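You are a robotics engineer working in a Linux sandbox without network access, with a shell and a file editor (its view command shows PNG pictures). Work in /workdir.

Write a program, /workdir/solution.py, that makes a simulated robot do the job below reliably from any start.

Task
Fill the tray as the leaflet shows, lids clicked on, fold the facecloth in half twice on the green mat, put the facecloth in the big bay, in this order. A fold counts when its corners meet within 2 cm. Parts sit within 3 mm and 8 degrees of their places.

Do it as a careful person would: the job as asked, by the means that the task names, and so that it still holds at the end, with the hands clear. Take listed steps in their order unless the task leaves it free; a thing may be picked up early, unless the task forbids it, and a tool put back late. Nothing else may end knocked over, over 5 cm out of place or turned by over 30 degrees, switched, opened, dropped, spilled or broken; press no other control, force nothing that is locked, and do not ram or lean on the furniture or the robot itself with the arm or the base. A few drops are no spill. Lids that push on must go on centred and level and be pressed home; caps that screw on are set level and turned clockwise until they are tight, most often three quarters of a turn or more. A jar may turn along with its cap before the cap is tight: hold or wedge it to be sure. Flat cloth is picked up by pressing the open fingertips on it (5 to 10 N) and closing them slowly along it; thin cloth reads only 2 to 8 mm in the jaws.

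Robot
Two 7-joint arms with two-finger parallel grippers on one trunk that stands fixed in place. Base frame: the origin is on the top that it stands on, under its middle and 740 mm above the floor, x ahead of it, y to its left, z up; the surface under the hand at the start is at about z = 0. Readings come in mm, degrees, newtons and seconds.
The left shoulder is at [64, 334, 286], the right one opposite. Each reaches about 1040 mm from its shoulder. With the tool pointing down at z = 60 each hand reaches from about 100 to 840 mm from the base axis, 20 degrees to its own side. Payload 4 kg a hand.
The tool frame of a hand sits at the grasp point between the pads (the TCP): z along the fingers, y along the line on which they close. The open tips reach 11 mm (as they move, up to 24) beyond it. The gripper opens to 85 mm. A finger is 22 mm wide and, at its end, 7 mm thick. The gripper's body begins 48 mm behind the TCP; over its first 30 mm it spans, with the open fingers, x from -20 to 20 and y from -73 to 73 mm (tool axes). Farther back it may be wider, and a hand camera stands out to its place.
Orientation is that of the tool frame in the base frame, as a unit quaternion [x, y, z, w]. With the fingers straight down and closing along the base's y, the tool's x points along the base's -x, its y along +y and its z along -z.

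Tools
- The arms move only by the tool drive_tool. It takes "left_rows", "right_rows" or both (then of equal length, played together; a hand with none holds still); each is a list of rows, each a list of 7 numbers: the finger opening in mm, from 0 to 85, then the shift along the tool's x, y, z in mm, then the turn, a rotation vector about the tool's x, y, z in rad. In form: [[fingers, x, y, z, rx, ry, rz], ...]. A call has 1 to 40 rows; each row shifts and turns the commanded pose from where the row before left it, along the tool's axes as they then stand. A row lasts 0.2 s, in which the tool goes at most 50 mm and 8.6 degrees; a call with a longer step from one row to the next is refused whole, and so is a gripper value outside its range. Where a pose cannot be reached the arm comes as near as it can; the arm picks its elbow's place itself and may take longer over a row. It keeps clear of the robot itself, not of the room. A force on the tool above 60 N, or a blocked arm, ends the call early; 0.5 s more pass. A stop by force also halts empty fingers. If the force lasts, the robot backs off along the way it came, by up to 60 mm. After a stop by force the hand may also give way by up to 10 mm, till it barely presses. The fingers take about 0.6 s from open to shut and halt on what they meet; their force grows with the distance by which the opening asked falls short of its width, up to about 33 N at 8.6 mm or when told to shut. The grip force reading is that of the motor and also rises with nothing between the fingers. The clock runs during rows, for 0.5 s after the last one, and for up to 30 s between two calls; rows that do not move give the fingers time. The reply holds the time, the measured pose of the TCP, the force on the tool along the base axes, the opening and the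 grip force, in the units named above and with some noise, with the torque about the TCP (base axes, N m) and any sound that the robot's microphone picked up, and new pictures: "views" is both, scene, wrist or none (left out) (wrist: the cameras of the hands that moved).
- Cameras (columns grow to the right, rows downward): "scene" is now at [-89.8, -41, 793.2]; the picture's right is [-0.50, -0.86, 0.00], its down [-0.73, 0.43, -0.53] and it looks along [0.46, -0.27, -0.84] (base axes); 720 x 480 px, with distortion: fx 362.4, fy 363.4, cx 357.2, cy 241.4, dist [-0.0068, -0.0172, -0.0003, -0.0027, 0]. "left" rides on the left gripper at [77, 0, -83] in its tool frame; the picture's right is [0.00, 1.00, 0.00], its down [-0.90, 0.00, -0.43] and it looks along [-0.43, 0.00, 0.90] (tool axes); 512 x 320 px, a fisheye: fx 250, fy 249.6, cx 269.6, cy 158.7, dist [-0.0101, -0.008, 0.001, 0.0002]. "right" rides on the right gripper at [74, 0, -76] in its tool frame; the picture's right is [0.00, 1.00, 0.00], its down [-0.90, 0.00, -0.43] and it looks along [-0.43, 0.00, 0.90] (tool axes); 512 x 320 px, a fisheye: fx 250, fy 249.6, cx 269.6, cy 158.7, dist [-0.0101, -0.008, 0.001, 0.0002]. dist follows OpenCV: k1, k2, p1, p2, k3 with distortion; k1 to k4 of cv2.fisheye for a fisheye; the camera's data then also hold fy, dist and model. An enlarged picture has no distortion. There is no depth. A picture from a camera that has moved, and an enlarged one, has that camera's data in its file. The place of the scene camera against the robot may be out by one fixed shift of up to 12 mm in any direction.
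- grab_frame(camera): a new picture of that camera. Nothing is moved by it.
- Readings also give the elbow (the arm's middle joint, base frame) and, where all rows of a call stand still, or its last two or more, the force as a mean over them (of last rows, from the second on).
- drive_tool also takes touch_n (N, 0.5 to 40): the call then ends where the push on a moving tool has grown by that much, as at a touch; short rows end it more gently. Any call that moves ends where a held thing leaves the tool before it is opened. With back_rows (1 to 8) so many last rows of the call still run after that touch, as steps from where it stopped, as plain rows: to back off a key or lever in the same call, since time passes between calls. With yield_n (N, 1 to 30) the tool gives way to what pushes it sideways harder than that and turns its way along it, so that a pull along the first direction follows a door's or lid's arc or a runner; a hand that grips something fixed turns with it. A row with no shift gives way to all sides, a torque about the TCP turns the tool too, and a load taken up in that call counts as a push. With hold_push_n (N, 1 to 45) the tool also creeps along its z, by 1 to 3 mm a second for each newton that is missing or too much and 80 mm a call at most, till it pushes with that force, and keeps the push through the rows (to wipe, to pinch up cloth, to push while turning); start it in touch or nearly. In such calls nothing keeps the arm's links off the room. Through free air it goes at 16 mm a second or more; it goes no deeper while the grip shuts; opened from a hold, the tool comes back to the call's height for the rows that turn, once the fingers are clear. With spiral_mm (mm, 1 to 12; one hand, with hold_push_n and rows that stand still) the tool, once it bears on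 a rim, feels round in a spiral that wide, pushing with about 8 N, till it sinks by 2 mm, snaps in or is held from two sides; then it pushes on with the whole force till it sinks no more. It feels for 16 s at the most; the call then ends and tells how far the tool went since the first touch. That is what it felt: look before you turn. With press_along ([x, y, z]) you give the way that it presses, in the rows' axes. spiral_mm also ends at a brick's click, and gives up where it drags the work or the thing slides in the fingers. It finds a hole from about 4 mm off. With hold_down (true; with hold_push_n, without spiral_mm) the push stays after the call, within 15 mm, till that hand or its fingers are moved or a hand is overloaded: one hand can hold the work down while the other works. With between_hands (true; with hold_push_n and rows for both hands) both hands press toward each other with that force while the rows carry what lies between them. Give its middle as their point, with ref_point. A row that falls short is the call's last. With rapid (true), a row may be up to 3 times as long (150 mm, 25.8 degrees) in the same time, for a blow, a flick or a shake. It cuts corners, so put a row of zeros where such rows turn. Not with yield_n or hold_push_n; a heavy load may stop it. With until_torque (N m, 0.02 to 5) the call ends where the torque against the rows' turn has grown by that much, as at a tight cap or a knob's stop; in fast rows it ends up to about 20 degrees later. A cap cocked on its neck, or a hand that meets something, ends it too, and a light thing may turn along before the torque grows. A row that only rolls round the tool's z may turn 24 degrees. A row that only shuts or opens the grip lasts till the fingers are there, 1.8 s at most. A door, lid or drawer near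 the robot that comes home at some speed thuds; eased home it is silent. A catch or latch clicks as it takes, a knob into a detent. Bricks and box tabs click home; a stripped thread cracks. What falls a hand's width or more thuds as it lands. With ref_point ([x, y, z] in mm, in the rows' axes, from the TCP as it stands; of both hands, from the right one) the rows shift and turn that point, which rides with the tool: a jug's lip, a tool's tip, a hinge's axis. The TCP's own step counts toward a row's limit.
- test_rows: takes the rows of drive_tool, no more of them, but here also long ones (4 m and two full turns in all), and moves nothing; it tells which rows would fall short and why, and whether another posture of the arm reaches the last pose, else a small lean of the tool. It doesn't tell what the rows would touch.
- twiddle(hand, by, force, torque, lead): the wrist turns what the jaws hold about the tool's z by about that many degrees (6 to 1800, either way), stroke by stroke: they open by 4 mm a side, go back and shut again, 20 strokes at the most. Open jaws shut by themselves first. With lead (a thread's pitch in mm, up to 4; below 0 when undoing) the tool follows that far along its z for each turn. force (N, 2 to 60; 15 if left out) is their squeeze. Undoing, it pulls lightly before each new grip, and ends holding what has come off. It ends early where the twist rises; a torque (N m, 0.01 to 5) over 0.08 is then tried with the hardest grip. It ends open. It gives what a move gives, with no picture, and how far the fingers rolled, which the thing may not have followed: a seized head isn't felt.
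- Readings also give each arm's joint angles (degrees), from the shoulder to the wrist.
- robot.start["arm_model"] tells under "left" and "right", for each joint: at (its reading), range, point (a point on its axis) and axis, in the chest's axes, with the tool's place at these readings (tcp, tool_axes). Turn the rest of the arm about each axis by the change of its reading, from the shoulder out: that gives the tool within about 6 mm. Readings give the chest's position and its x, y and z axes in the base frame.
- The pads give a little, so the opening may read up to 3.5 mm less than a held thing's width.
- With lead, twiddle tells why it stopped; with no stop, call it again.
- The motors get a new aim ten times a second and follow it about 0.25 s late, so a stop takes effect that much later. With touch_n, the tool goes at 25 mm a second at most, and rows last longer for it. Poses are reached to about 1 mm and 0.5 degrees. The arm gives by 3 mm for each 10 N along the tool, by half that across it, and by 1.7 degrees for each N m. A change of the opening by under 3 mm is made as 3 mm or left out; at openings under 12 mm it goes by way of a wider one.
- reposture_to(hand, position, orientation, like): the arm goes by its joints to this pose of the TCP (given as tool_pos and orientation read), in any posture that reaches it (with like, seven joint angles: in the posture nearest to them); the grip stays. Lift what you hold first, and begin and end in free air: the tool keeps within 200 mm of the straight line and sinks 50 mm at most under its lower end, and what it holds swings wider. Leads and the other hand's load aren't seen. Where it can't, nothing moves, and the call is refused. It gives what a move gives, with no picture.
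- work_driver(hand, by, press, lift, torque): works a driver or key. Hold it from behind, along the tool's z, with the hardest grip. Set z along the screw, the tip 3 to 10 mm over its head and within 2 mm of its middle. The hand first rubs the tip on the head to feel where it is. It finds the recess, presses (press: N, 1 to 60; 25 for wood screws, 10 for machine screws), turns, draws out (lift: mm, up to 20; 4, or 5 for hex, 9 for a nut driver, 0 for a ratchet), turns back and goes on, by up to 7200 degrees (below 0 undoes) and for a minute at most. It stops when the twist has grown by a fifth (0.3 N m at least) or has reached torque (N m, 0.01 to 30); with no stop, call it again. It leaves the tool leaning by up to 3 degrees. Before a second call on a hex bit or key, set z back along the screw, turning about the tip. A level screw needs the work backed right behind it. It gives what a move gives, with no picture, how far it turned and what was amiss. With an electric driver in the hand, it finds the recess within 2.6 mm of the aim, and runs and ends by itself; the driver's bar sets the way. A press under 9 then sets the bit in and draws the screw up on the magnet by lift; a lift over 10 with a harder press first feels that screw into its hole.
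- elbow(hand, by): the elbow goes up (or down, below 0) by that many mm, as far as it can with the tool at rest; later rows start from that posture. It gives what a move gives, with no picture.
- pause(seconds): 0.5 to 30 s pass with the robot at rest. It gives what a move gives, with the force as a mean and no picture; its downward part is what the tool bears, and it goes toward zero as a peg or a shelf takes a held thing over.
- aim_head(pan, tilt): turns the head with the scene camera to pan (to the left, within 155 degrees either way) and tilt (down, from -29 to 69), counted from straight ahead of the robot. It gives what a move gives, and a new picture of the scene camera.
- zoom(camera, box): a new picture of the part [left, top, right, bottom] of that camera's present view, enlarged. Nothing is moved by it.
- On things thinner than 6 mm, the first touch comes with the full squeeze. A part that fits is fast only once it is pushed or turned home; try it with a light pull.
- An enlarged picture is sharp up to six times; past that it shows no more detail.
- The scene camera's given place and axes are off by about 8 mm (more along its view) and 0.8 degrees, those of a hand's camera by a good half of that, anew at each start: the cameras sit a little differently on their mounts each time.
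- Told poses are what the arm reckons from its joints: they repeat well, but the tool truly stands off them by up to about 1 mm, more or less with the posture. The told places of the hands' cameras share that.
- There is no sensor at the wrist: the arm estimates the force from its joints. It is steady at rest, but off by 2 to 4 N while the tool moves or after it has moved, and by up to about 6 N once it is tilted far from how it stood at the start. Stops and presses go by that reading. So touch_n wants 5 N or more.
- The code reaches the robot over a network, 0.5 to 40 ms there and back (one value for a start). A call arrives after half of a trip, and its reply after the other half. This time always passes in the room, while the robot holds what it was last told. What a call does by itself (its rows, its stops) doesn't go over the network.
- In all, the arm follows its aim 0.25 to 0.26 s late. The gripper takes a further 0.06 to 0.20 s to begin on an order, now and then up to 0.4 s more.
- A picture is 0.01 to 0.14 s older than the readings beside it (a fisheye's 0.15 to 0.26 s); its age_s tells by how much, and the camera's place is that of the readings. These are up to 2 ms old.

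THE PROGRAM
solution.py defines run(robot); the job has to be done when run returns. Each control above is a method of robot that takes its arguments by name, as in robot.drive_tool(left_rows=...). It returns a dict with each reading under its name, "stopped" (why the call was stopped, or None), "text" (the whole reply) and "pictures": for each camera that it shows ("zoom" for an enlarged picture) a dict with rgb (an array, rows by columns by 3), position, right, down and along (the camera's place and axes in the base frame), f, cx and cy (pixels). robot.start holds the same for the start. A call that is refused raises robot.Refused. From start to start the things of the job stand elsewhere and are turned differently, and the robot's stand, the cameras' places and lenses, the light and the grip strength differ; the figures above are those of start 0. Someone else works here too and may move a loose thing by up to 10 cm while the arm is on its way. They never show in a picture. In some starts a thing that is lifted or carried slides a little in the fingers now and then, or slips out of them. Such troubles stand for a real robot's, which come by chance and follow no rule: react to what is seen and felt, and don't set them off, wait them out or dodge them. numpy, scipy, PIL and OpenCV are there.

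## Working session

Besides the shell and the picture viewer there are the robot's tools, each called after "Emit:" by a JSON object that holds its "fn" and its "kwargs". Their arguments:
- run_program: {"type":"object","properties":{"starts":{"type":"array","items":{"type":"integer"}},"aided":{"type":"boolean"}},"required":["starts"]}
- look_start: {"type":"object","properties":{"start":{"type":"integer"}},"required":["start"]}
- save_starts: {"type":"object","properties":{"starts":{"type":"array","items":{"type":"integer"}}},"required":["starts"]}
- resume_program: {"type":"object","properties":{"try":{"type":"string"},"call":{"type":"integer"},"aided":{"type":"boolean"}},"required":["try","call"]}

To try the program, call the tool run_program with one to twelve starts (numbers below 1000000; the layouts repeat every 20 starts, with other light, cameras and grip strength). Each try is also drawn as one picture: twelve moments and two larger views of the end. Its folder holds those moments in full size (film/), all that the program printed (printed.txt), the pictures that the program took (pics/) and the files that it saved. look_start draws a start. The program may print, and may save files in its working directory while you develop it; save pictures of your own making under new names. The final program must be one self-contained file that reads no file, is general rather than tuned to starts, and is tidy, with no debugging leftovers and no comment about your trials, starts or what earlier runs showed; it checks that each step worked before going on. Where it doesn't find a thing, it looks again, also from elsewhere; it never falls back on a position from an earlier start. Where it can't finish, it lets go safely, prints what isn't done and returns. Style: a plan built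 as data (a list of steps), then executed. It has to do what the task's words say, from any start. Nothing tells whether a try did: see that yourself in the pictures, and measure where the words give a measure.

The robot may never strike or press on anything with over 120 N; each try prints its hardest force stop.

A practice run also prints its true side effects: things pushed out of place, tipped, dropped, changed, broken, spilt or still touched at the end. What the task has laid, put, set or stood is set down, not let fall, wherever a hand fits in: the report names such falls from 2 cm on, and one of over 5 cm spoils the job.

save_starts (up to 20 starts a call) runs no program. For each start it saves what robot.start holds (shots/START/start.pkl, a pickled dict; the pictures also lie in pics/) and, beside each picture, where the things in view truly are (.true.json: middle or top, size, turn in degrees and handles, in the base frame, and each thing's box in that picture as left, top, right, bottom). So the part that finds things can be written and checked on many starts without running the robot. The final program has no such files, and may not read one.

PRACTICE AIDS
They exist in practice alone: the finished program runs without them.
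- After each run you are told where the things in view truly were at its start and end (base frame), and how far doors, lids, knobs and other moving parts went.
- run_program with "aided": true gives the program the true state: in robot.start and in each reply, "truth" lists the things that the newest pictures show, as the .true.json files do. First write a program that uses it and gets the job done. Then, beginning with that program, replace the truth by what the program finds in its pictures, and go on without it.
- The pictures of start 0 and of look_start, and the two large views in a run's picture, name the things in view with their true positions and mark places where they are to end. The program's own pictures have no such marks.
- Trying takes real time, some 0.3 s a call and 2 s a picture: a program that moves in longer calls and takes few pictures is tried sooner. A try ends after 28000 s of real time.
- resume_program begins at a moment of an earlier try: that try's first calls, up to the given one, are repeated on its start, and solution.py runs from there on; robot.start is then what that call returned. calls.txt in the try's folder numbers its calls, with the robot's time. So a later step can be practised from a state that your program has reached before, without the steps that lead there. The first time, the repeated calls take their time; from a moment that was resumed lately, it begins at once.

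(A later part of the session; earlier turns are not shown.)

View /workdir/v/m.png

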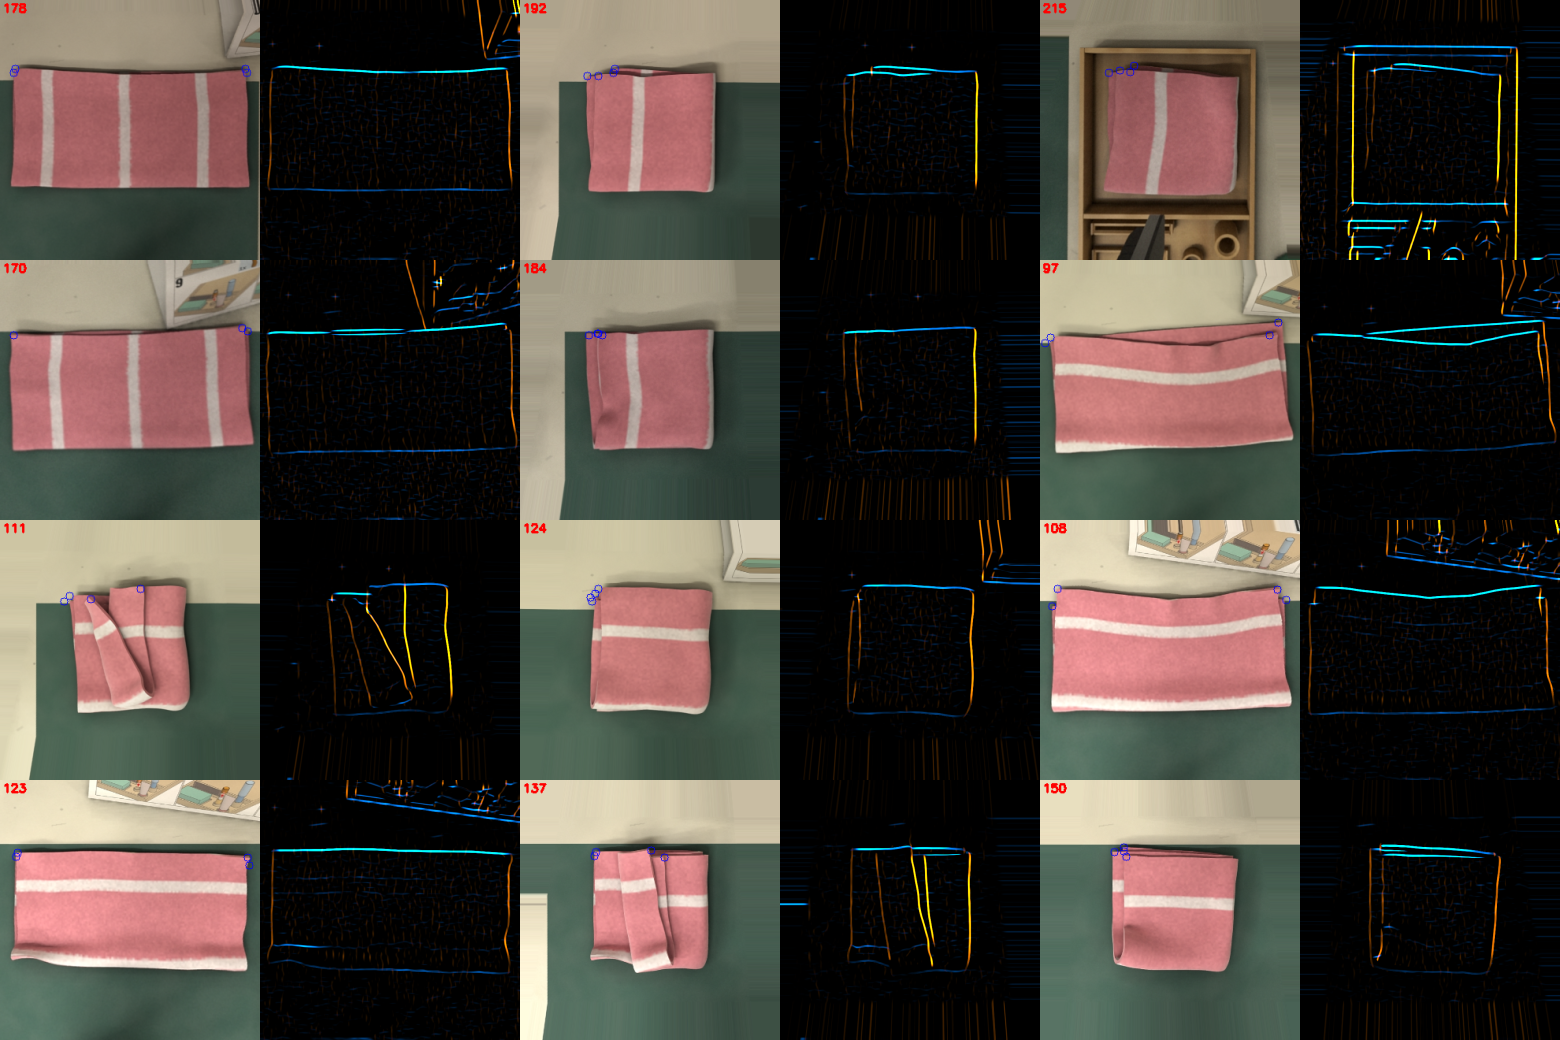

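```bash
cd /workdir && f(){ grep -nE "$2" runs/028_start$1/log.txt | sed -E 's/ T\[.*//' | cut -c1-330; }; f 5 " n(79|8[0-5]) |(STOP|#) 8[0-7] "; echo; f 17 " n12[5-9] |(STOP|#) 12[5-9] "; echo; f 2 " n14[0-9] |(STOP|#) 14[0-9] "; echo; f 0 " n(4[5-9]|5[0-5]) |(STOP|#) [0-9]+ |watcher|^mat"; echo; f 7 " n5[2-9] |(STOP|#) [0-9]+ "; f 12 "(STOP|#) [0-9]+ |watcher|^mat|^mount|^find"; grep -c "left the tool" runs/028_start*/log.txt | tr '\n' ' ' | sed 's/runs.028_start//g; s/.log.txt//g'; sed -n '128,130p' runs/028_start17/calls.txt | cut -c1-300
```

```text
43:  see area 0.29 (-59,-63|0.7) (-17,-10|0.0) (24,48|0.1) (68,63|0.0) (256,-21|0.0) (168,-52|0.0) (20,-99|0.1) n79
45:  pinch left [71.3 46.3] way -99 face 171 lean 16 z 11.3 w 11.5 n83
46:  led (10.7, 30) (8.5, 32) n85
47:  STOP 86 stopped in row 3 (left hand): the arm was blocked; the commanded pose is now the measured one
50:  STOP 87 stopped in row 9 (left hand): the arm was blocked; the commanded pose is now the measured one

69:  see area 0.37 (-148,-20|0.1) (-85,42|0.0) (93,134|0.9) (207,-19|0.1) n125
71:  pinch left [90.6 117.2] way -140 face 131 lean 8 z 4.6 w 5.2 n128
72:  STOP 129 stopped in row 33 (right hand): the arm was blocked (hand on the other arm); the commanded pose is now the measured one
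73:  led (4.8, 222) (6.0, 271) n129

79:  led (6.4, 4) (4.0, 1) n140
80:  led (6.4, 10) (4.0, 11) n141
82:  led (6.4, 0) (4.0, 1) n142
83:  see area 0.41 (213,-89|0.0) (-144,-68|0.5) (-158,-10|0.9) (-83,20|0.0) (28,95|0.9) (211,-41|0.1) n147
84:  # 148 left hand out of reach, approached as far as the arm can : row 12 (row 12: joint 6 at its end (1 is at the shoulder); short by 44.0 mm and 2.0 degrees)
85:  # 149 left hand out of reach, approached as far as the arm can : row 2 (row 2: joint 6 at its end (1 is at the shoulder); short by 14.0 mm and 0.0 degrees)

9:watcher [4.4 2.1 -0.3 0.1 0.1 0.3] 0.61 [7.5 15.4 506.3] [60. 31.3 -6.6 96.7 0.7 28.5 127.3]
10:post_watcher 42 105.6 264.99
11:  # 44 left hand out of reach, approached as far as the arm can : row 32 (row 32: the arm would meet the other arm; short by 7.0 mm and 7.0 degrees)
12:mat [376.1 354.3] TRUE[-0.7 3.7 -0.1] yaw -0 tilt None/0
15:  see area 0.24 (-86,-74|1.0) (-104,-25|0.8) (-53,80|0.5) (-13,105|0.0) (19,99|0.0) (61,100|0.0) (132,-4|0.4) n47
17:  pinch left [-88.3 -32.6] way 17 face 107 lean 12 z 9.6 w 8.7 n50
18:  led (8.1, 5) n51
19:  # 52 left hand out of reach, approached as far as the arm can : row 4 (row 4: the arm would meet the other arm; short by 21.0 mm and 4.0 degrees)
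20:  led (8.1, 526) n52
21:  # 53 right hand out of reach, approached as far as the arm can : row 9 (row 9: joint 6 at its end (1 is at the shoulder); short by 39.0 mm and 5.0 degrees)
22:  see area 0.32 (174,15|0.0) (-24,51|0.1) (107,175|0.0) (190,147|0.2) (226,62|0.1) (216,29|0.1) n54
23:  # 55 right hand out of reach, approached as far as the arm can : row 1 (row 1: joint 6 at its end (1 is at the shoulder); short by 9.0 mm and 1.0 degrees)
25:  # 57 right hand out of reach, approached as far as the arm can : row 1 (row 1: joint 6 at its end (1 is at the shoulder); short by 7.0 mm and 1.0 degrees)
26:  # 58 right hand out of reach, approached as far as the arm can : row 2 (row 2: joint 6 at its end (1 is at the shoulder); short by 17.0 mm and 0.0 degrees)
27:  # 61 left hand out of reach, approached as far as the arm can : row 2 (row 2: joint 4 at its end (1 is at the shoulder); short by 7.0 mm and 0.0 degrees)
47:  # 101 left hand out of reach, approached as far as the arm can : row 4 (row 4: the arm would meet the other arm; short by 18.0 mm and 4.0 degrees)
55:  # 114 left hand out of reach, approached as far as the arm can : row 10 (row 10: the arm would meet the other arm; short by 7.0 mm and 1.0 degrees)
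107:  # 203 left hand out of reach, approached as far as the arm can : row 10 (row 10: the arm would meet the other arm; short by 4.0 mm and 1.0 degrees)

29:  see area 0.42 (-174,-35|0.0) (-97,58|0.3) (57,133|0.8) (229,-23|0.0) n56
30:  # 57 left hand out of reach, approached as far as the arm can : row 8 (row 8: joint 6 at its end (1 is at the shoulder); short by 14.0 mm and 3.0 degrees)
31:  # 58 left hand out of reach, approached as far as the arm can : row 2 (row 2: joint 6 at its end (1 is at the shoulder); short by 10.0 mm and 1.0 degrees)
33:  # 61 left hand out of reach, approached as far as the arm can : row 8 (row 8: joint 6 at its end (1 is at the shoulder); short by 4.0 mm and 1.0 degrees)
34:  # 62 left hand out of reach, approached as far as the arm can : row 2 (row 2: joint 6 at its end (1 is at the shoulder); short by 15.0 mm and 0.0 degrees)
36:  # 65 left hand out of reach, approached as far as the arm can : row 10 (row 10: joint 6 at its end (1 is at the shoulder); short by 27.0 mm and 7.0 degrees)
37:  # 66 left hand out of reach, approached as far as the arm can : row 2 (row 2: joint 6 at its end (1 is at the shoulder); short by 14.0 mm and 0.0 degrees)
98:  # 173 left hand out of reach, approached as far as the arm can : row 7 (row 7: joint 6 at its end (1 is at the shoulder); short by 9.0 mm and 2.0 degrees)
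99:  # 174 left hand out of reach, approached as far as the arm can : row 2 (row 2: joint 6 at its end (1 is at the shoulder); short by 15.0 mm and 0.0 degrees)
101:  # 177 left hand out of reach, approached as far as the arm can : row 7 (row 7: joint 6 at its end (1 is at the shoulder); short by 5.0 mm and 1.0 degrees)
102:  # 178 left hand out of reach, approached as far as the arm can : row 2 (row 2: joint 6 at its end (1 is at the shoulder); short by 15.0 mm and 0.0 degrees)
3:mount [0.6 -4.1 7. 0.2 -0. -0.] 0.41 [402.7 -485.8 0.] -44.78 [2.1 11.8 522.1]
4:mount [0.5 -4. 7. 0.2 -0. -0.] 0.41 [402.7 -485.9 0.] -44.81 [2.1 11.8 522.1]
5:mount [0.2 -4.2 12.5 0.3 0.1 0.] 0.66 [399.5 -485.3 0.] -44.92 [2.1 11.8 522.1]
6:find_tray 34 83.5 211.85
8:find_leaflet 38 94.9 241.62
9:watcher [-1.6 2. -2.8 0.1 0.3 -0.] 0.58 [1.3 12. 534.1] [62.2 31. -3.7 97.2 -3.1 28.2 130.5]
10:post_watcher 42 107.6 264.1
11:mat [375.6 354.4] TRUE[1.9 -0.2 -0.] yaw 0 tilt None/0
12:find_mat 45 123.6 290.78
81:  # 169 left hand out of reach, approached as far as the arm can : row 9 (row 9: the arm would meet the other arm; short by 9.0 mm and 2.0 degrees)
0:0 1:0 12:0 15:0 17:0 18:0 2:0 3:0 4:0 5:0 7:0 9:0 128 340.6 s drive_tool
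129 347.7 s drive_tool
130 348.8 s drive_tool
```

```bash
cd /workdir && cat src/c_shapes.py | sed -n 60,258p
```

```text
def block(length, width, z0, z1, x=0.0, y=0.0, paint=None):
    span = x - length / 2, x + length / 2, y - width / 2, y + width / 2
    return Solid(rectangle(*span, z0), rectangle(*span, z1), paint)


def drum(radius, z0, z1, top=None, x=0.0, y=0.0, paint=None):
    top = top or radius
    return Solid(oval(radius, radius, z0, x, y), oval(top, top, z1, x, y), paint)


def ring(outer, inner, z0, z1, x=0.0, y=0.0, paint=None):
    return [drum(outer, z0, z1, None, x, y, paint), drum(inner, z1 - 0.01, z1, None, x, y)]


def fence(length, width, wall, z0, z1, x=0.0, y=0.0, paint=None):
    """Four walls with these outer measures."""
    return ([block(wall, width, z0, z1, x + s * (length - wall) / 2, y, paint) for s in (-1, 1)]
            + [block(length - 2 * wall, wall, z0, z1, x, y + s * (width - wall) / 2, paint) for s in (-1, 1)])


def tops(solids):
    return [s.only(upper=True) for s in solids]


def inner_tops(solids):
    for s in tops(solids):
        s.crisp &= s.normals[s.faces[:, 0]] @ s.corners.mean(0) < -1
    return solids


class Shape:
    def __init__(self, *solids):
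        self.solids = solids
        self.corners = np.vstack([s.corners for s in solids])
        firsts = np.cumsum([0] + [len(s.corners) for s in solids])
        self.edges = np.vstack([s.edges + first for s, first in zip(solids, firsts)])
        self.size = np.ptp(self.corners, axis=0)
        self.middle = self.corners.min(0) + self.size / 2
        self.radius = float(np.linalg.norm(self.corners - self.middle, axis=1).max())
        self.cloud = self.along(self.edges, 3.0)[0]

    def crust(self):
        """Points all over the surface."""
        spans = zip(self.corners.min(0), self.corners.max(0), (self.size // 9 + 2).astype(int))
        points = np.stack(np.meshgrid(*(np.linspace(*span) for span in spans)), -1).reshape(-1, 3)
        return np.vstack([self.cloud[::2], points[np.abs(self.distance(points) + 3) < 4]])

    def spread(self, edges, spacing):
        """Evenly spaced spots on these edges: each spot's edge and its share of the way along it."""
        lengths = np.linalg.norm(self.corners[edges[:, 1]] - self.corners[edges[:, 0]], axis=1)
        ends = np.cumsum(lengths)
        marks = np.arange(spacing / 2, lengths.sum(), spacing)
        which = np.minimum(np.searchsorted(ends, marks), len(edges) - 1)
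        return edges[which], 1 - (ends[which] - marks) / lengths[which]

    def along(self, edges, spacing):
        edges, share = self.spread(edges, spacing)
        a, b = self.corners[edges[:, 0]], self.corners[edges[:, 1]]
        return a + (b - a) * share[:, None], unit(b - a)

    def hides(self, points, eye, skin=0.15):
        return np.min([s.entry(points, eye, skin) for s in self.solids], 0) < 1

    def distance(self, points):
        return np.min([s.distance(points) for s in self.solids], 0)

    def outline(self, eye, spacing):
        """Points and directions of the edges that can be seen from this eye."""
        showing = np.concatenate([s.showing(eye) for s in self.solids])
        points, directions = self.along(self.edges[showing], spacing)
        seen = ~self.hides(points, eye)
        return points[seen], directions[seen]

    def patches(self, eye, count=22):
        """Points that this eye sees with their paints, and points just beside the outline."""
        first, second = np.linalg.svd((self.middle - eye)[None])[2][1:]
        steps = np.linspace(-1.15, 1.15, count) * self.radius
        grid = (self.middle + steps[:, None, None] * first + steps[:, None] * second).reshape(-1, 3)
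        entries = np.array([s.entry(grid, eye) for s in self.solids])
        hit = np.isfinite(entries.min(0))
        beside = ndimage.binary_dilation(hit.reshape(count, count), np.ones((3, 3))).ravel() & ~hit
        paints = np.array([s.paint or "" for s in self.solids])[entries.argmin(0)]
        return eye + (grid - eye)[hit] * entries.min(0)[hit, None], paints[hit], grid[beside]


@functools.cache
def gripper_shape(opening):
    """The gripper with its fingers, in the tool frame."""
    tip, side = tip_reach(opening), opening / 2
    solids = [block(40, 120 + opening * 0.2, -94, -64), block(40, 60, -64, -48)]
    for s in (-1, 1):
        def span(half, near, far, z):
            return rectangle(-half, half, *sorted((s * near, s * far)), z)
        solids += [block(22, 7, tip - 38, tip, y=s * (side + 3.5)),
                   Solid(span(14, side, side + 27, tip - 38), span(8, side + 6, side + 13, tip - 5)),
                   Solid(span(22, 2 + side * 0.5, 58 + side * 0.38, -66), span(15, side, side + 29, tip - 37))]
    return Shape(*solids)


def wrist_shape(lens):
    """All of the hand behind the gripper's linkage, with its camera at `lens`."""
    return Shape(drum(38, -145, -94), drum(46, -310, -145), block(24, 34, -118, -77, x=-43),
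                 block(44, 92, -160, -133, x=57), block(36, 28, lens[2] - 30, lens[2] + 7, x=lens[0] + 4),
                 block(40, 12, -122, lens[2] - 14, x=55))


def soap_shape():
    levels = [rounded(67 - 2 * inset, 39 - 2 * inset, 4.6 - inset, z)
              for inset, z in ((3.2, 0), (1.1, 1.5), (0, 4), (0, 19.3), (1.1, 21.8), (3.2, 23.3))]
    return Shape(*(Solid(lower, upper, "cream").smooth() for lower, upper in zip(levels, levels[1:])))


def leaflet_shape():
    """A board that leans back, with the frames of its panels."""
    def on_board(x0, x1, low, high):
        (y0, z0), (y1, z1) = (np.array([-96.0, 12.0]) + np.array([0.53, 0.848]) * share for share in (low, high))
        return Solid(rectangle(x0, x1, y0, y0 + 0.1, z0), rectangle(x0, x1, y1, y1 + 0.1, z1), "paper")
    panels = [on_board(x - 49, x + 49, low, low + 80) for x in (-150, -50, 50, 150) for low in (11, 93, 175)]
    stand = Solid(rectangle(-209, 209, -102, 96, 0), rectangle(-209, 209, 62, 66, 264)).only()
    return Shape(on_board(-210, 210, 0, 297), *panels, stand)


def gap_between(first, first_pose, second, second_pose, limit=25.0):
    """The room between two shapes, counted up to `limit`; below 0 where they overlap."""
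    if norm(first_pose @ first.middle - second_pose @ second.middle) < first.radius + second.radius + limit:
        for shape, other, place in ((first, second, first_pose.inverse @ second_pose),
                                    (second, first, second_pose.inverse @ first_pose)):
            points = place @ other.cloud
            near = points[np.all(np.abs(points - shape.middle) < shape.size / 2 + max(limit, 0), 1)]
            limit = float(shape.distance(near).min(initial=limit))
    return limit


# ---------------------------------------------------------------- the things of the job

@dataclass(frozen=True, eq=False)
class Grip:
    """Fingertips at `tips` in the thing's frame, closing along the heading `across` on this width."""
    tips: tuple
    across: float
    width: float

    def pose(self, pitch=0.0, flipped=False):
        facing = self.across + (90 if flipped else -90)
        axes = hand_axes(facing, pitch, facing)
        tips = np.array(self.tips) + UP * 8 * abs(np.sin(np.radians(pitch)))
        return Pose(tips - axes[:, 2] * tip_reach(self.width), axes)


@dataclass(frozen=True, eq=False)
class Thing:
    """`period` is the turn in degrees after which it looks the same; 0 for what is round."""
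    name: str
    paint: str
    period: int
    shape: Shape
    grips: tuple = ()

    def alike(self, pose):
        """All the poses that cannot be told from this one."""
        return [pose @ standing(0, 0, 0, yaw) for yaw in range(0, 360, self.period or 15)]


RINGS = tops([*ring(14.5, 11.5, 8, 34, 72, -66, "wood"), *ring(13, 11, 8, 20, 30, -100, "wood"),
              *ring(18, 15.6, 8, 22, 72, -132, "wood")])
TRAY = Thing("tray", "wood", 360, Shape(*RINGS, block(210, 330, 0, 8, paint="wood").only(), *tops([
    *fence(210, 330, 6, 8, 28, paint="wood"), block(198, 6, 8, 28, y=-36, paint="wood"),
    block(94, 66, 8, 15, -48, -120, "wood"), block(100, 14, 8, 20, -44, -57, "wood")])))
MAT = Thing("green mat", "mat", 180, Shape(block(380, 360, -0.1, 0, paint="mat").only(upper=True)))
MAST = Thing("robot's mast", "", 360, Shape(drum(52, 0, 60), block(170, 84, 60, 140, -8), block(50, 44, 140, 900, -60)))
ARM_FOOT = Thing("right arm's foot", "", 360, Shape(drum(50, 0, 200), drum(62, 200, 345), block(40, 60, 0, 105, -45)))
LEAFLET = Thing("wash set leaflet", "paper", 360, leaflet_shape())
HOLDER = Thing("brush holder", "brown", 360, Shape(
    block(43.6, 169.4, 0, 8, paint="brown"), block(18, 107, 8, 20, y=27, paint="brown").only(upper=True),
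    drum(17, 8, 30, y=-62, paint="brown").only(upper=True, sides=True)))
CASE = Thing("soap case", "teal", 180, Shape(
    block(84.7, 56.7, 0, 10, paint="teal"), *tops(fence(78.3, 50.3, 2, 10, 19, paint="teal")),
    *inner_tops(fence(74.3, 46.3, 1.2, 10, 17.8, paint="teal"))),
    (Grip((0, 23.5, 11.5), 90, 3.2), Grip((37.5, 0, 11.5), 0, 3.2)))
SOAP = Thing("soap bar", "cream", 180, soap_shape(), (Grip((0, 0, 11), 90, 39), Grip((0, 0, 11), 0, 67)))
LID = Thing("soap case lid", "teal", 180, Shape(block(84.6, 56.6, 0, 21.8, paint="teal")),
            (Grip((0, 0, 11), 90, 56.6),))
COMB = Thing("pocket comb", "horn", 180, Shape(block(89.5, 3.6, 0, 34, paint="horn")), (Grip((0, 0, 17), 90, 3.6),))
BRUSH = Thing("toothbrush", "blue", 360, Shape(
    drum(9, 0, 57, paint="blue").smooth(False), drum(11.4, 57, 60, paint="blue"),
    drum(10.3, 60, 64, paint="blue").smooth(), drum(10.3, 64, 77, 2.7, paint="blue").smooth(),
    drum(2.7, 77, 97, paint="blue").smooth(), block(9, 3.8, 97, 119, y=1.4, paint="blue"),
    block(8.3, 6, 99.6, 117, y=-3.5, paint="white")), (Grip((0, 0, 90), 0, 9),))
BRUSH_CAP = Thing("toothbrush cap", "sky", 0, Shape(drum(11.95, 0, 63.7, paint="sky")), (Grip((0, 0, 36), 0, 24),))
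TUBE = Thing("toothpaste tube", "red", 180, Shape(drum(12.7, 0, 20, paint="red"), *(
    Solid(*(oval(13 + (z - 20) * 0.092, 13 - (z - 20) * 0.176, z) for z in span), paint).smooth(True, span[1] < 90)
    for span, paint in (((20, 34), "white"), ((34, 47), "red"), ((47, 90), "white")))), (Grip((0, 0, 55), 90, 14),))
BALM = Thing("balm stick", "orange", 0, Shape(
    drum(8.45, 0, 33.3, paint="orange"), drum(6.4, 33.3, 46, paint="white"), drum(5.2, 46, 49.3),
    drum(5.2, 49.3, 52, 3)), (Grip((0, 0, 18), 0, 17),))
BALM_CAP = Thing("balm cap", "orange", 0, Shape(drum(8.9, 0, 21.4, paint="orange")), (Grip((0, 0, 5), 0, 18),))
```

```bash
cd /workdir && cat src/f_parts.py; cat mock.py m1.py ed.py | head -80
```

```text
# ---------------------------------------------------------------- putting parts in their places

@dataclass(frozen=True)
class Seat:
    """Where a part belongs on another thing, how far it slides in, and whether it clicks home."""
    part: Thing
    base: Thing
    place: Pose
    depth: float
    clicks: bool = False
    fall: float = 0.0

    def goals(self, bench):
        return self.part.alike(bench.poses[self.base] @ self.place)


class Stopover(Seat):
    """A place in the big bay where a part is set down, turned any way, to be gripped anew."""

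    def __init__(self, part):
        super().__init__(part, TRAY, standing(0, 63, 8), depth=12, fall=4)

    def goals(self, bench):
        return [bench.poses[TRAY] @ self.place @ standing(0, 0, 0, yaw) for yaw in range(0, 360, 30)]


def opened(grip, spare):
    return min(85.0, max(13.0, grip.width + 2 * spare))


def strain(bench, hand, tool, opening, part, room):
    """How awkward a pose of the hand is; infinite where it is out of reach or hits something."""
    if hand.slack(tool.raised(15)) < 5:
        return np.inf
    gap = room
    for height in (0, 25, 50):
        gap = bench.hand_gap(hand, tool.raised(height), opening, [part], gap)
        if gap < -0.5:
            return np.inf
    return 40 * (1 - gap / room) ** 2 + 20 * max(0.6 - gap, 0) + max(abs(hand.roll(tool)) - 60, 0) * 0.05


def release_height(bench, hand, tool, opening, seat):
    """How far above its place the part must be let go for the fingers to have room."""
    return next((h for h in np.arange(0, seat.fall, 0.5)
                 if bench.hand_gap(hand, tool.raised(h), opening, [seat.part], 2) > 1.3), seat.fall)


def plan_putting(bench, hand, seat, grip, held):
    """The strain and the hand's pose for seating a part that it holds in this way."""
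    tools = [goal @ held.inverse for goal in seat.goals(bench)]
    tools = [tool.raised(release_height(bench, hand, tool, opened(grip, 2.5), seat)) for tool in tools]
    return min(((strain(bench, hand, tool, opened(grip, 2.5), seat.part, 6), tool) for tool in tools),
               key=lambda option: option[0])


def plan_taking(bench, hand, part, grip, grasp, best=np.inf):
    """The strain, the hand's pose and its opening for taking a part; where it is tight, the hand may lean or rise."""
    choice = None, None
    for pose in part.alike(bench.poses[part]):
        tips = pose @ grasp @ Pose((0, 0, tip_reach(grip.width) - 6))
        for lean in (0, 3, -3, 6, -6, 9, -9, 12, -12) if part.period else (0,):
            leaning = tips @ Pose(axes=turn([np.radians(lean), 0, 0])) @ tips.inverse @ pose @ grasp
            for spare, rise, cost in ((6, 0, 0), (2.5, 0, 14), (2, 3, 25)):
                tool, opening = leaning.raised(rise), opened(grip, spare + abs(lean) * 0.1)
                cost += 3 * abs(lean) + 0.03 * abs(hand.roll(tool) - hand.roll(hand.pose))
                if cost < best:
                    cost += strain(bench, hand, tool, opening, part, 10)
                if cost < best:
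                    best, choice = cost, (tool, opening)
    return best, *choice


def plan_grasp(bench, hand, seat):
    """The strain, the grip, its pose on the part, and the hand's pose and opening that suit taking and seating best."""
    best, choice = np.inf, (None,) * 4
    for pitch in sorted(range(-36, 37, 4), key=abs):
        for (rank, grip), flipped in itertools.product(enumerate(seat.part.grips), {False, bool(seat.part.period)}):
            grasp, cost = grip.pose(pitch, flipped), abs(pitch) + 6 * rank
            if cost < best:
                cost += plan_putting(bench, hand, seat, grip, grasp.inverse)[0]
            if cost < best:
                taking, tool, opening = plan_taking(bench, hand, seat.part, grip, grasp, best - cost)
                if tool:
                    best, choice = cost + taking, (grip, grasp, tool, opening)
    return best, *choice


def measure(bench, views, thing, reach, play=ON_TABLE, screens=()):
    """Refines a thing's noted pose in close views; tells whether it is still there."""
    pose, screens = bench.poses[thing], [*screens, *bench.others(thing)]
    starts = [pose @ standing(0, 0, 0, yaw) for yaw in ((0, -4, 4) if thing.period and reach > 3 else (0,))]
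    poses = [refine(views, thing.shape, start, reach, play, screens, Pose(pose.at)) for start in starts]
    scores = [match(views[-1:], thing, found, screens=screens)[0] for found in poses]
    log('  measure', thing.name, max(scores), off(poses[np.argmax(scores)], pose), terr(bench.rig, thing, poses[np.argmax(scores)]))
    if max(scores) < SEEN:
        return False
    bench.note(thing, poses[np.argmax(scores)])
    return True


def close_look(hand, thing, pose, spare=12):
    return hand.look(pose @ thing.shape.middle, thing.shape.radius + spare)


def both_look(rig, thing, pose, spare):
    return [close_look(hand, thing, pose, spare) for hand in (rig.left, rig.right)]


def pose_in_hand(bench, views, part, held):
    """Measures how the part sits in the fingers, starting from how it sat before."""
    tool, screens = views[-1].tool, bench.others()
    pads, expected = tool @ Pose((0, 0, tip_reach(views[-1].opening) - 6)), tool @ held
    slides = grid(16, 2)[:, [0, 2, 1]] @ pads.axes.T
    swung = [pads @ Pose(axes=turn([0, np.radians(a), 0])) @ pads.inverse @ expected for a in range(-30, 31, 3)]
    scores = np.array([match(views, part, pose, slides, 1.5, screens) for pose in swung])
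    which, slide = np.unravel_index(scores.argmax(), scores.shape)
    poses = [refine(views, part.shape, pose, 2, (3, 1, 3, 2, 3, 2), screens, pads)
             for pose in (expected, swung[which].shifted(slides[slide]))]
    kept, slid = (match(views, part, pose, tolerance=0.5, screens=screens)[0] for pose in poses)
    log('  in hand', views[-1].opening, kept, slid, off(pads.inverse @ poses[int(slid > kept + 0.02)], pads.inverse @ expected), terr(bench.rig, part, poses[int(slid > kept + 0.02)]))
    return tool.inverse @ poses[int(slid > kept + 0.02)] if max(kept, slid) > 0.35 else held


class Slipped(Exception):
    """What the hand held has left it."""


def check_hold(hand, grip):
    if hand.width < max(0.8, grip.width - 8.5):
        raise Slipped


def take(bench, hand, seat):
    """Grips the part; returns the grip and the part's pose in the hand, or None if that has to be tried anew."""
    part = seat.part
    in_holder = bench.carriers.get(part) is HOLDER
    mark = HOLDER if part is COMB and in_holder else part
    play = LOOSE if mark in bench.carriers else ON_TABLE
    top = (bench.poses[part] @ part.shape.corners)[:, 2].max()
    views = []
    for clearance, spare, reach in ((70, 38, 6), (32, 0, 1.5)):
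        _, grip, grasp, tool, opening = plan_grasp(bench, hand, seat)
        if tool is None:
            raise StepFailed(f"the {part.name} cannot be gripped where it lies")
        hand.fingers = min(opening + spare, 85.0)
        bench.travel(hand, hand.drawn_in(tool.raised(top + clearance - tool.at[2])))
        if keep_track(bench, hand.look()):
            return None
        views.append(close_look(hand, mark, bench.poses[mark]))
        relative = bench.poses[part].inverse @ tool.at
        if not measure(bench, views, mark, reach, play):
            find_again(bench, HOLDER if in_holder else part)
            return None
    tool = Pose(bench.poses[part] @ relative, tool.axes)
    above = hand.pose
    hand.move(tool, speed=SLOW, touch_n=8)
    if norm(hand.pose.at - tool.at) < 3:
        hand.settle_at(tool, 0.5)
        hand.set_fingers(max(0.0, grip.width - 12), rows=4, rest=2)
        if max(0.8, grip.width - 8.5) < hand.width < grip.width + 5:
            del bench.poses[part]
            bench.carriers.pop(part, None)
            return grip, grasp.inverse
        hand.set_fingers(opening)
    log('  MISSED', hand.pose.at - tool.at, hand.width)
    hand.move(above, speed=STEADY)
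    return None


def track_tray(bench, screens=()):
    """Measures the tray, which is loose, with both cameras; tells whether it is about where it was."""
    rig, last = bench.rig, bench.poses[TRAY]
    views = [hand.look(last @ [0, -100, 20], 125) for hand in (rig.right, rig.left)]
    hidden_by = [*screens, *bench.others(TRAY)]
    turned = [last @ standing(0, -100) @ standing(0, 0, 0, yaw) @ standing(0, 100) for yaw in (0, -2, 2)]
    scores = np.array([match(views, TRAY, pose, grid(12, 1), 1.2, hidden_by) for pose in turned])
    which, slide = np.unravel_index(scores.argmax(), scores.shape)
    bench.note(TRAY, turned[which].shifted(grid(12, 1)[slide]))
    found = measure(bench, views, TRAY, 1.5, screens=screens)
    log('  tray', scores.max(), off(bench.poses[TRAY], last))
    if found and norm(bench.poses[TRAY].at - last.at) < 4:
        return True
    if not bench.spot([rig.left.look(last.at, 300), rig.right.look()], TRAY, last.at, 130):
        raise StepFailed("the tray was not found again")
    return False


def slide_in(hand, seat, tool, fall, feel_round):
    """Lowers the part into its seat by feel; tells whether it went all the way."""
    def short():
        return hand.pose.at[2] - tool.at[2] - fall > (6 if seat.clicks else 2)

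    clicks = hand.rig.clicks
    hand.settle_at(tool.raised(seat.depth + 5), 0.3)
    for force in (7, 9, 12):
        reply = hand.move(tool.raised(fall or -0.4 * force), speed=SLOW, touch_n=force)
        log('  down', bool(reply["stopped"]), fall, hand.pose.at - tool.at, hand.force, hand.rig.clicks - clicks)
        if not short():
            break
    if short() and feel_round:
        hand.press_down(10, 3, spiral_mm=2)
        log('  SPIRAL', hand.pose.at - tool.at, hand.force)
    for force in (14, 27):
        if seat.clicks and hand.rig.clicks == clicks and not short():
            hand.move(tool.raised(-0.4 * force), speed=SLOW, touch_n=force)
            log('  press', hand.pose.at - tool.at, hand.force, hand.rig.clicks - clicks)
    return not short()


def put(bench, hand, seat, grip, held):
    """Carries the held part to its seat, or to a stopover if the seat does not suit, and lets it go there."""
    part = seat.part
    for attempt in range(7):
        check_hold(hand, grip)
        cost, tool = plan_putting(bench, hand, seat, grip, held)
        if attempt == 4 or not np.isfinite(cost):
            seat = Stopover(part)
            cost, tool = plan_putting(bench, hand, seat, grip, held)
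        bench.travel(hand, tool.raised(seat.depth + 12), (part, held), CARRYING)
        check_hold(hand, grip)
        views = both_look(bench.rig, part, hand.pose.raised(-10) @ held, 25)
        held = pose_in_hand(bench, views, part, held)
        load = [(part.shape, hand.pose @ held)]
        if not track_tray(bench, load) or (
                seat.base is not TRAY and not measure(bench, views[::-1], seat.base, 1.5, IN_SEAT, load)):
            continue
        aimed = min((goal @ held.inverse for goal in seat.goals(bench)), key=tool.angle_to)
        if aimed.angle_to(tool) > 12 or not np.isfinite(plan_putting(bench, hand, seat, grip, held)[0]):
            continue
        if slide_in(hand, seat, aimed, release_height(bench, hand, aimed, opened(grip, 2.5), seat), attempt > 1):
            bench.poses[part], bench.carriers[part] = aimed @ held, TRAY
            hand.set_fingers(opened(grip, 2.5), rows=2)
            hand.shift(UP * (part.shape.size[2] - grip.tips[2] + 15), speed=STEADY)
            return
        hand.move(aimed.raised(seat.depth + 12), speed=SLOW)
    raise StepFailed(f"the {part.name} could not be set down")


def is_seated(bench, hand, seat):
    """Looks whether the part sits in its place."""
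    part = seat.part
    if norm(bench.poses[part].at - seat.goals(bench)[0].at) > 20:
        return False
    hand.shift(UP * 45, fingers=60, rest=2)
    if not measure(bench, both_look(bench.rig, part, bench.poses[part], 15), part, 2.5, LOOSE):
        return False
    pose = bench.poses[part]
    goal = min(seat.goals(bench), key=pose.angle_to)
    log('  seated', off(pose, goal))
    return norm(pose @ part.shape.middle - goal @ part.shape.middle) < 2.4 and (
        pose.angle_to(goal) if part.period else pose.tilt) < 6


def put_in_place(bench, seat):
    hand, part = bench.rig.right, seat.part
    for _ in range(4):
        log(part.name, NCALL[0], bench.rig.readings['t'])
        direct = plan_grasp(bench, hand, seat)[0]
        via = Stopover(part)
        target = via if direct > 50 and plan_grasp(bench, hand, via)[0] + 45 < direct else seat
        log('  plan', direct, target is via)
        taken = take(bench, hand, target)
        if taken:
            try:
                put(bench, hand, target, *taken)
            except Slipped:
                log('  looks', hand.look().n, bench.rig.left.look(hand.pose.at, 200).n)
                log('  SLIPPED', hand.pose.at, truth(bench.rig, part.name))
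                bench.poses[part] = standing(*hand.pose.at[:2])
                hand.shift(UP * 60, fingers=85)
                find_again(bench, part)
                continue
            if is_seated(bench, hand, seat):
                return
    raise StepFailed(f"the {part.name} does not sit in its place")


SEATS = [
    Seat(CASE, TRAY, standing(-48, -120, 8), 7),
    Seat(SOAP, CASE, standing(0, 0, 4), 15, fall=9),
    Seat(LID, CASE, standing(0, 0, 10), 17, clicks=True),
    Seat(COMB, TRAY, standing(-44, -57, 8), 12),
    Seat(BRUSH, TRAY, standing(72, -66, 8), 26),
    Seat(BRUSH_CAP, BRUSH, standing(0, 0, 60), 59, clicks=True),
    Seat(TUBE, TRAY, standing(72, -132, 8), 14),
    Seat(BALM, TRAY, standing(30, -100, 8), 12),
    Seat(BALM_CAP, BALM, standing(0, 0, 34), 18, clicks=True),
]
"""kinematic mock robot for smoke tests; S = the built solution"""
import pickle,numpy as np,os,cv2,importlib.util
from scipy.spatial.transform import Rotation
os.makedirs('/tmp/mock_start2',exist_ok=True); os.chdir('/tmp/mock_start2')
for f in os.listdir('.'): os.remove(f)
spec=importlib.util.spec_from_file_location('S','/workdir/solution.py'); S=importlib.util.module_from_spec(spec); import sys; sys.modules['S']=S; spec.loader.exec_module(S)
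class Robot:
    class Refused(Exception): pass
    def __init__(s,paint=None):
        s.start=pickle.load(open('/workdir/shots/2/start.pkl','rb')); s.r={k:v for k,v in s.start.items() if k.startswith(('left_','right_'))}; s.r.update(t=0,stopped=None); s.paint=paint; s.thick=3
    def pose(s,h): return S.Pose(s.r[h+'_tool_pos'],Rotation.from_quat(s.r[h+'_orientation']).as_matrix())
    def drive_tool(s,**a):
        for h in('left','right'):
            p=s.pose(h)
            for row in a.get(h+'_rows',[]):
                assert S.norm(row[1:4])<=50 and np.degrees(S.norm(row[4:]))<=8.6 and 0<=row[0]<=85,row
                p=p@S.Pose(row[1:4],S.turn(row[4:])); s.r[h+'_width']=max(row[0],s.thick)
            s.r[h+'_tool_pos']=p.at; s.r[h+'_orientation']=Rotation.from_matrix(p.axes).as_quat()
        s.r['t']+=.2*len(a.get('left_rows') or a['right_rows'])+.5
        return dict(s.r)
    def pause(s,seconds): return dict(s.r)
    def zoom(s,camera,box):
        c=s.pose(camera)@getattr(s.rig,camera).camera; im=np.full((512,512,3),(50,85,70),np.uint8); f=200.
        for poly in s.paint():
            L=c.inverse@poly; cv2.fillPoly(im,[np.int32(L[:,:2]/L[:,2:]*f+256)],(210,110,115))
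        return dict(s.r,pictures={'zoom':dict(rgb=im,f=f,cx=256,cy=256,position=c.at,right=c.axes[:,0],down=c.axes[:,1],along=c.axes[:,2])})
def bench_at(run,tag,paint):
    r=Robot(paint); b=S.Bench(S.Rig(r)); r.rig=b.rig; ALL={t.name:t for t in vars(S).values() if isinstance(t,S.Thing)}
    with open(f'/workdir/runs/{run}/state.pkl','rb') as f:
        while (st:=pickle.load(f))['tag']!=tag: pass
    b.poses.update({ALL[k]:S.Pose(*v) for k,v in st['poses'].items()}); return b
from mock import *
import time
M=S.standing(173,-251,0,-45)
def paint():
    n=S.NCALL[0]
    return [M@(S.rectangle(-100,50,0,140,3) if n<40 else S.rectangle(-130,170,20,160,3))]
b=bench_at('015_start18','park_right',paint); b.poses[S.MAT]=M
S.tc=lambda b:np.array([[0,0,0],[50,0,0],[50,50,0],[0,50,0.]])
for f in (S.first_fold,S.rest): S.TAG[0]=f.__name__; f(b); print(f.__name__,S.NCALL,b.rig.readings['t'],time.time()-S.T0)
b.rig.right.fingers=0; b.rig.right.stay(1); S.put_cloth_down(b)
import re
def sub(fn,a,b,n=1):
    s=open(fn).read(); assert s.count(a)>=1,(fn,a); open(fn,'w').write(s.replace(a,b) if n==0 else s.replace(a,b,n))
def subdef(fn,name,new):
    s=open(fn).read(); m=re.search(r'^(def|class) '+name+r'\b.*?(?=\n\n\n|\Z)',s,re.S|re.M); assert m,name
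    open(fn,'w').write(s[:m.start()]+new.strip('\n')+('\n' if m.end()==len(s) else '')+s[m.end():])
```

```bash
cd /workdir && ls runs | tail -3; cat src/d_fit.py
```

```text
028_start5
028_start7
028_start9


# ---------------------------------------------------------------- fitting shapes to pictures

@per_view
def gradients(view):
    logs = np.log(cv2.GaussianBlur(view.rgb.astype(np.float32), (0, 0), 1.2) + 30)
    grey = logs.mean(2, keepdims=True)
    image = 0.6 * grey + 1.5 * (logs - grey)
    return [cv2.Sobel(image, cv2.CV_32F, *order, scale=1 / 8) for order in ((1, 0), (0, 1))]


def edge_evidence(over, beside):
    """From 0 to 1, given how steeply the picture changes across a line and along it."""
    strength = np.maximum(over - 1.2 * beside - 0.003, 0)
    return strength / (strength + 0.02)


@per_view
def edge_maps(view, blur):
    """For eight directions of an edge, the evidence for one within about `blur` pixels."""
    gx, gy = gradients(view)
    steep = [np.linalg.norm(gx * float(np.cos(a)) + gy * float(np.sin(a)), axis=-1) for a in np.arange(8) * np.pi / 8]
    widened = (cv2.dilate(edge_evidence(steep[k - 4], steep[k]), disc(blur // 2)) for k in range(8))
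    return np.array([cv2.GaussianBlur(image, (0, 0), blur / 2) for image in widened], np.float16)


def silhouette(view, shape, pose, grow=0):
    mask = np.zeros(view.rgb.shape[:2], np.uint8)
    for solid in shape.solids:
        corners = pose @ solid.corners
        corners = corners[(corners - view.eye) @ view.axes[:, 2] > 3]
        if len(corners) > 2:
            cv2.fillConvexPoly(mask, cv2.convexHull(np.clip(view.project(corners), -2e4, 2e4).astype(np.int32)), 1)
    return cv2.dilate(mask, np.ones((2 * grow + 1,) * 2)) > 0


@per_view
def open_pixels(view):
    """Where the camera's own fingers are not in the way."""
    clear = ~silhouette(view, gripper_shape(round(view.opening)), view.tool, 3)
    clear[[0, -1]] = clear[:, [0, -1]] = False
    return clear


def tally(view, maps, points, layers=0):
    """For each row of points, the mean of the maps where the view shows them and the share that it shows."""
    pixels = np.clip(view.project(points) + 0.5, 0, np.array(view.rgb.shape[1::-1]) - 1).astype(int)
    seen = open_pixels(view)[pixels[..., 1], pixels[..., 0]]
    return np.array([(maps[layers, pixels[..., 1], pixels[..., 0]] * seen).mean(-1, float), seen.mean(-1)])


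def unscreened(view, points, screens):
    seen = np.ones(len(points), bool)
    for shape, pose in (*screens, *view.other_hand):
        seen &= ~shape.hides(pose.inverse @ points, pose.inverse @ view.eye, skin=0.3)
    seen[0] = True
    return seen


def match(views, thing, pose, slides=np.zeros((1, 3)), tolerance=0.8, screens=()):
    """From 0 to 1, how well edges and colours show the thing at this pose, for each of the slides."""
    shape, totals = thing.shape, np.zeros((3, 2, len(slides)))
    for view in views:
        middle = pose @ shape.middle
        if not view.frames(view.project(middle + slides), -100).any():
            continue
        eye = pose.inverse @ (view.eye - slides.mean(0))
        points, directions = shape.outline(eye, max(shape.radius / 25, tolerance * 2))
        along = view.project(pose @ (points + directions)) - view.project(pose @ points)
        bins = np.rint(np.arctan2(along[:, 1], along[:, 0]) * 8 / np.pi).astype(int) % 8
        blur = int(np.clip(1.5 ** round(np.log(tolerance * view.f / norm(middle - view.eye)) / np.log(1.5)), 2, 25))
        seen = unscreened(view, pose @ points, screens)
        totals[0] += tally(view, edge_maps(view, blur), pose @ points[seen] + slides[:, None], bins[seen])
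        inside, paints, beside = shape.patches(eye, 15 if len(slides) > 1 else 31)
        seen = unscreened(view, pose @ inside, screens)
        for paint in set(paints[seen]):
            chosen = seen & (paints == paint)
            totals[1] += (tally(view, paint_map(view, paint)[None], pose @ inside[chosen] + slides[:, None])
                          * chosen.sum() / seen.sum())
        totals[2] += tally(view, paint_map(view, thing.paint)[None], pose @ beside + slides[:, None])
    edges, colour, spill = totals[:, 0] / (totals[:, 1] + 0.1)
    return np.sqrt(edges * colour * (1 - 0.6 * spill))


@functools.cache
def grid(reach, step):
    steps = np.arange(-(reach // step), reach // step + 1) * step
    return np.array([(x, y, 0.0) for x in steps for y in steps])


def search_step(thing):
    return float(np.clip(thing.shape.radius / 13, 2.5, 9))


def turned_ways(thing, rest, first, last):
    """A way to rest, turned from one heading to another in steps fine enough for a search."""
    step = np.degrees(1.8 * search_step(thing) / thing.shape.radius)
    return [standing(0, 0, 0, yaw) @ rest for yaw in np.arange(first, last + 0.1, step)]


def search(views, thing, middle, reach, ways):
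    """Likely poses of a thing that rests in one of these ways within `reach` of a point, the best first."""
    step = search_step(thing)
    tile = min(max(60, thing.shape.radius), reach)
    marks = np.array([s.corners.mean(0) for s in thing.shape.solids if s.paint == thing.paint]) * [0.3, 0.3, 1]
    found = []
    for corner, way in itertools.product(grid(reach + 0.9 * tile, 2 * tile), ways):
        pose, slides = way.shifted(middle + corner), grid(tile, step)
        colour, seen = sum(tally(v, paint_map(v, thing.paint)[None], pose @ marks + slides[:, None]) for v in views)
        slides = slides[colour / (seen + 0.3) > 0.2]
        if len(slides):
            scores = match(views, thing, pose, slides, step)
            found.append((scores.max(), pose.shifted(slides[scores.argmax()])))
    distinct = []
    for _, pose in sorted(found, key=lambda entry: -entry[0]):
        if all(norm(pose.at - other.at) > 4 * step or pose.angle_to(other) > 40 for other in distinct):
            distinct.append(pose)
            yield pose


class EdgeScan:
    """How strong an edge the picture shows across each of a shape's edge points, `reach` mm to either side."""

    def __init__(self, view, points, directions, reach):
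        inside = view.frames(view.project(points), 4)
        self.view, self.inside, self.points = view, inside, points[inside]
        self.pixels = view.project(self.points)
        along = unit(view.project(self.points + directions[inside] * 0.1) - self.pixels)
        self.across = along[:, ::-1] * [-1, 1]
        self.scale = view.f / norm(points.mean(0) - view.eye)
        self.half = int(reach * self.scale) + 3
        self.offsets = np.arange(-self.half, self.half + 1.0)
        spots = self.pixels[:, None] + self.across[:, None] * self.offsets[:, None]
        gx, gy = (np.mean([sample(g, spots + along[:, None] * k) for k in (-2, 0, 2)], 0) for g in gradients(view))
        over, beside = (np.linalg.norm(gx * d[:, None, :1] + gy * d[:, None, 1:], axis=-1)
                        for d in (self.across, along))
        middle, before, after = over[:, 1:-1], over[:, :-2], over[:, 2:]
        self.peaks = self.offsets[1:-1] + (after - before) / np.maximum(4 * middle - 2 * before - 2 * after, 1e-9)
        self.weights = ((middle > before) & (middle >= after)) * edge_evidence(over, beside)[:, 1:-1]

    def shift_to(self, points):
        """How many pixels these points lie across the edge from the scanned ones."""
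        return np.sum((self.view.project(points) - self.pixels) * self.across, -1)

    def support(self, shifts, blur):
        """The summed evidence for edges at these shifts; the last axis runs over the points."""
        sigma = max(blur * self.scale, 1.0)
        spread = np.minimum(ndimage.gaussian_filter1d(self.weights, sigma, axis=1, mode="constant") * sigma * 2.5, 1)
        columns = np.clip(np.rint(shifts).astype(int) + self.half - 1, 0, spread.shape[1] - 1)
        return spread[np.arange(len(spread)), columns].sum(-1)

    def nearest(self, shifts, blur):
        """For each point the likeliest edge near its shift, and a weight."""
        sigma = max(blur * self.scale, 1.2)
        likely = self.weights * np.exp(-0.5 * (np.clip(self.peaks - shifts[:, None], -999, 999) / sigma) ** 2)
        best = np.arange(len(likely)), likely.argmax(1)
        return np.where(likely[best] > 0, self.peaks[best], shifts), likely[best]


def slopes_of(function, count):
    base = function(np.zeros(count))
    return np.column_stack([(function(step) - base) / 0.02 for step in np.eye(count) * 0.02])


def solve_scans(scans, slopes, shifts, blurs, stiffness, pull=0.0):
    """The change of parameters that lays the scanned points on edges, starting from these shifts."""
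    cuts = np.cumsum([len(s.points) for s in scans])[:-1]
    for blur in blurs:
        found, weights = np.hstack([s.nearest(part, blur) for s, part in zip(scans, np.split(shifts, cuts))])
        weighted = slopes.T * weights
        change = np.linalg.solve(weighted @ slopes + np.diag(stiffness), weighted @ found - stiffness * pull)
        shifts = slopes @ change
    return change, weights


def scan_shape(view, shape, pose, reach, screens=()):
    """Scans for the edges of a shape that neither the camera's own hand nor the `screens` hide."""
    points, directions = shape.outline(pose.inverse @ view.eye, max(0.6, shape.radius / 50))
    points, directions = pose @ points, directions @ pose.axes.T
    seen = unscreened(view, points, (*screens, (gripper_shape(round(view.opening)), view.tool)))
    return EdgeScan(view, points[seen], directions[seen], reach)


def best_slide(scans, reach, ways=((1, 0, 0), (0, 1, 0))):
    """The shift along these ways, up to `reach`, that lays most scanned points on edges."""
    steps = np.linspace(-reach, reach, 25)
    slides = np.array(list(itertools.product(steps, repeat=len(ways))))
    score = sum(s.support(slides @ [s.shift_to(s.points + way) for way in ways], reach / 24) for s in scans)
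    return slides[np.argmax(score * (1 - 0.03 * np.linalg.norm(slides, axis=1) / reach))] @ np.array(ways)


ON_TABLE = (20, 20, 0.01, 0.01, 0.01, 20)
LOOSE = (20, 20, 1.0, 2.0, 2.0, 20)
IN_SEAT = (1, 1, 0.1, 0.5, 0.5, 1)


def refine(views, shape, pose, reach, play=ON_TABLE, screens=(), frame=None):
    """Lays a shape's edges on the pictures'. `play` is how far it may go along and about the frame's axes."""
    frame = frame or Pose(pose @ shape.middle)
    ways = frame.axes.T[np.argsort(play[:3])[1:]]
    total = np.zeros(6)

    def moved(change):
        return frame @ Pose(change[:3], turn(np.radians(change[3:]))) @ frame.inverse @ pose

    for span in (reach, max(reach / 2.5, 1), max(reach / 6, 0.8)):
        now = moved(total)
        scans = [s for s in (scan_shape(v, shape, now, span * 1.8, screens) for v in views) if len(s.points) > 5]
        if not scans:
            break
        slopes = slopes_of(lambda change: np.concatenate(
            [s.shift_to(moved(total + change) @ (now.inverse @ s.points)) for s in scans]), 6)
        slide = best_slide(scans, span, ways)
        start = np.concatenate([s.shift_to(s.points + slide) for s in scans])
        blurs = np.maximum(span * np.array([0.4, 0.3, 0.25, 0.2, 0.2]), 0.3)
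        total += solve_scans(scans, slopes, start, blurs, 8 / np.square(play), total)[0]
    return moved(total)


def fit_mount(views, shape, pose, reaches, pose_known=False):
    """Corrects the mount of the camera that took these views of one fixed thing; returns its pose and the support."""
    mount = views[0].mount
    for reach in reaches:
        scans = [scan_shape(v, shape, pose, reach * 1.5) for v in views]

        def moved(change):
            return standing(*(pose.at[:2] + change[6:8]), pose.at[2], pose.yaw + change[8])

        def shifts_by(change):
            mount[:] += change[:6]
            shifts = [s.shift_to(moved(change) @ (pose.inverse @ s.points)) for s in scans]
            mount[:] -= change[:6]
            return np.concatenate(shifts)

        start = np.concatenate([s.shift_to(s.points + best_slide([s], reach)) for s in scans])
        stiffness = np.array([5.0] * 3 + [500.0] * 3 + [1e9 if pose_known else 1e-3] * 3)
        change, weights = solve_scans(scans, slopes_of(shifts_by, 9), start, [max(reach / 12, 0.4)] * 4,
                                      stiffness, np.r_[mount, 0, 0, 0])
        mount += change[:6]
        pose = moved(change)
    return pose, float(weights.mean())
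```

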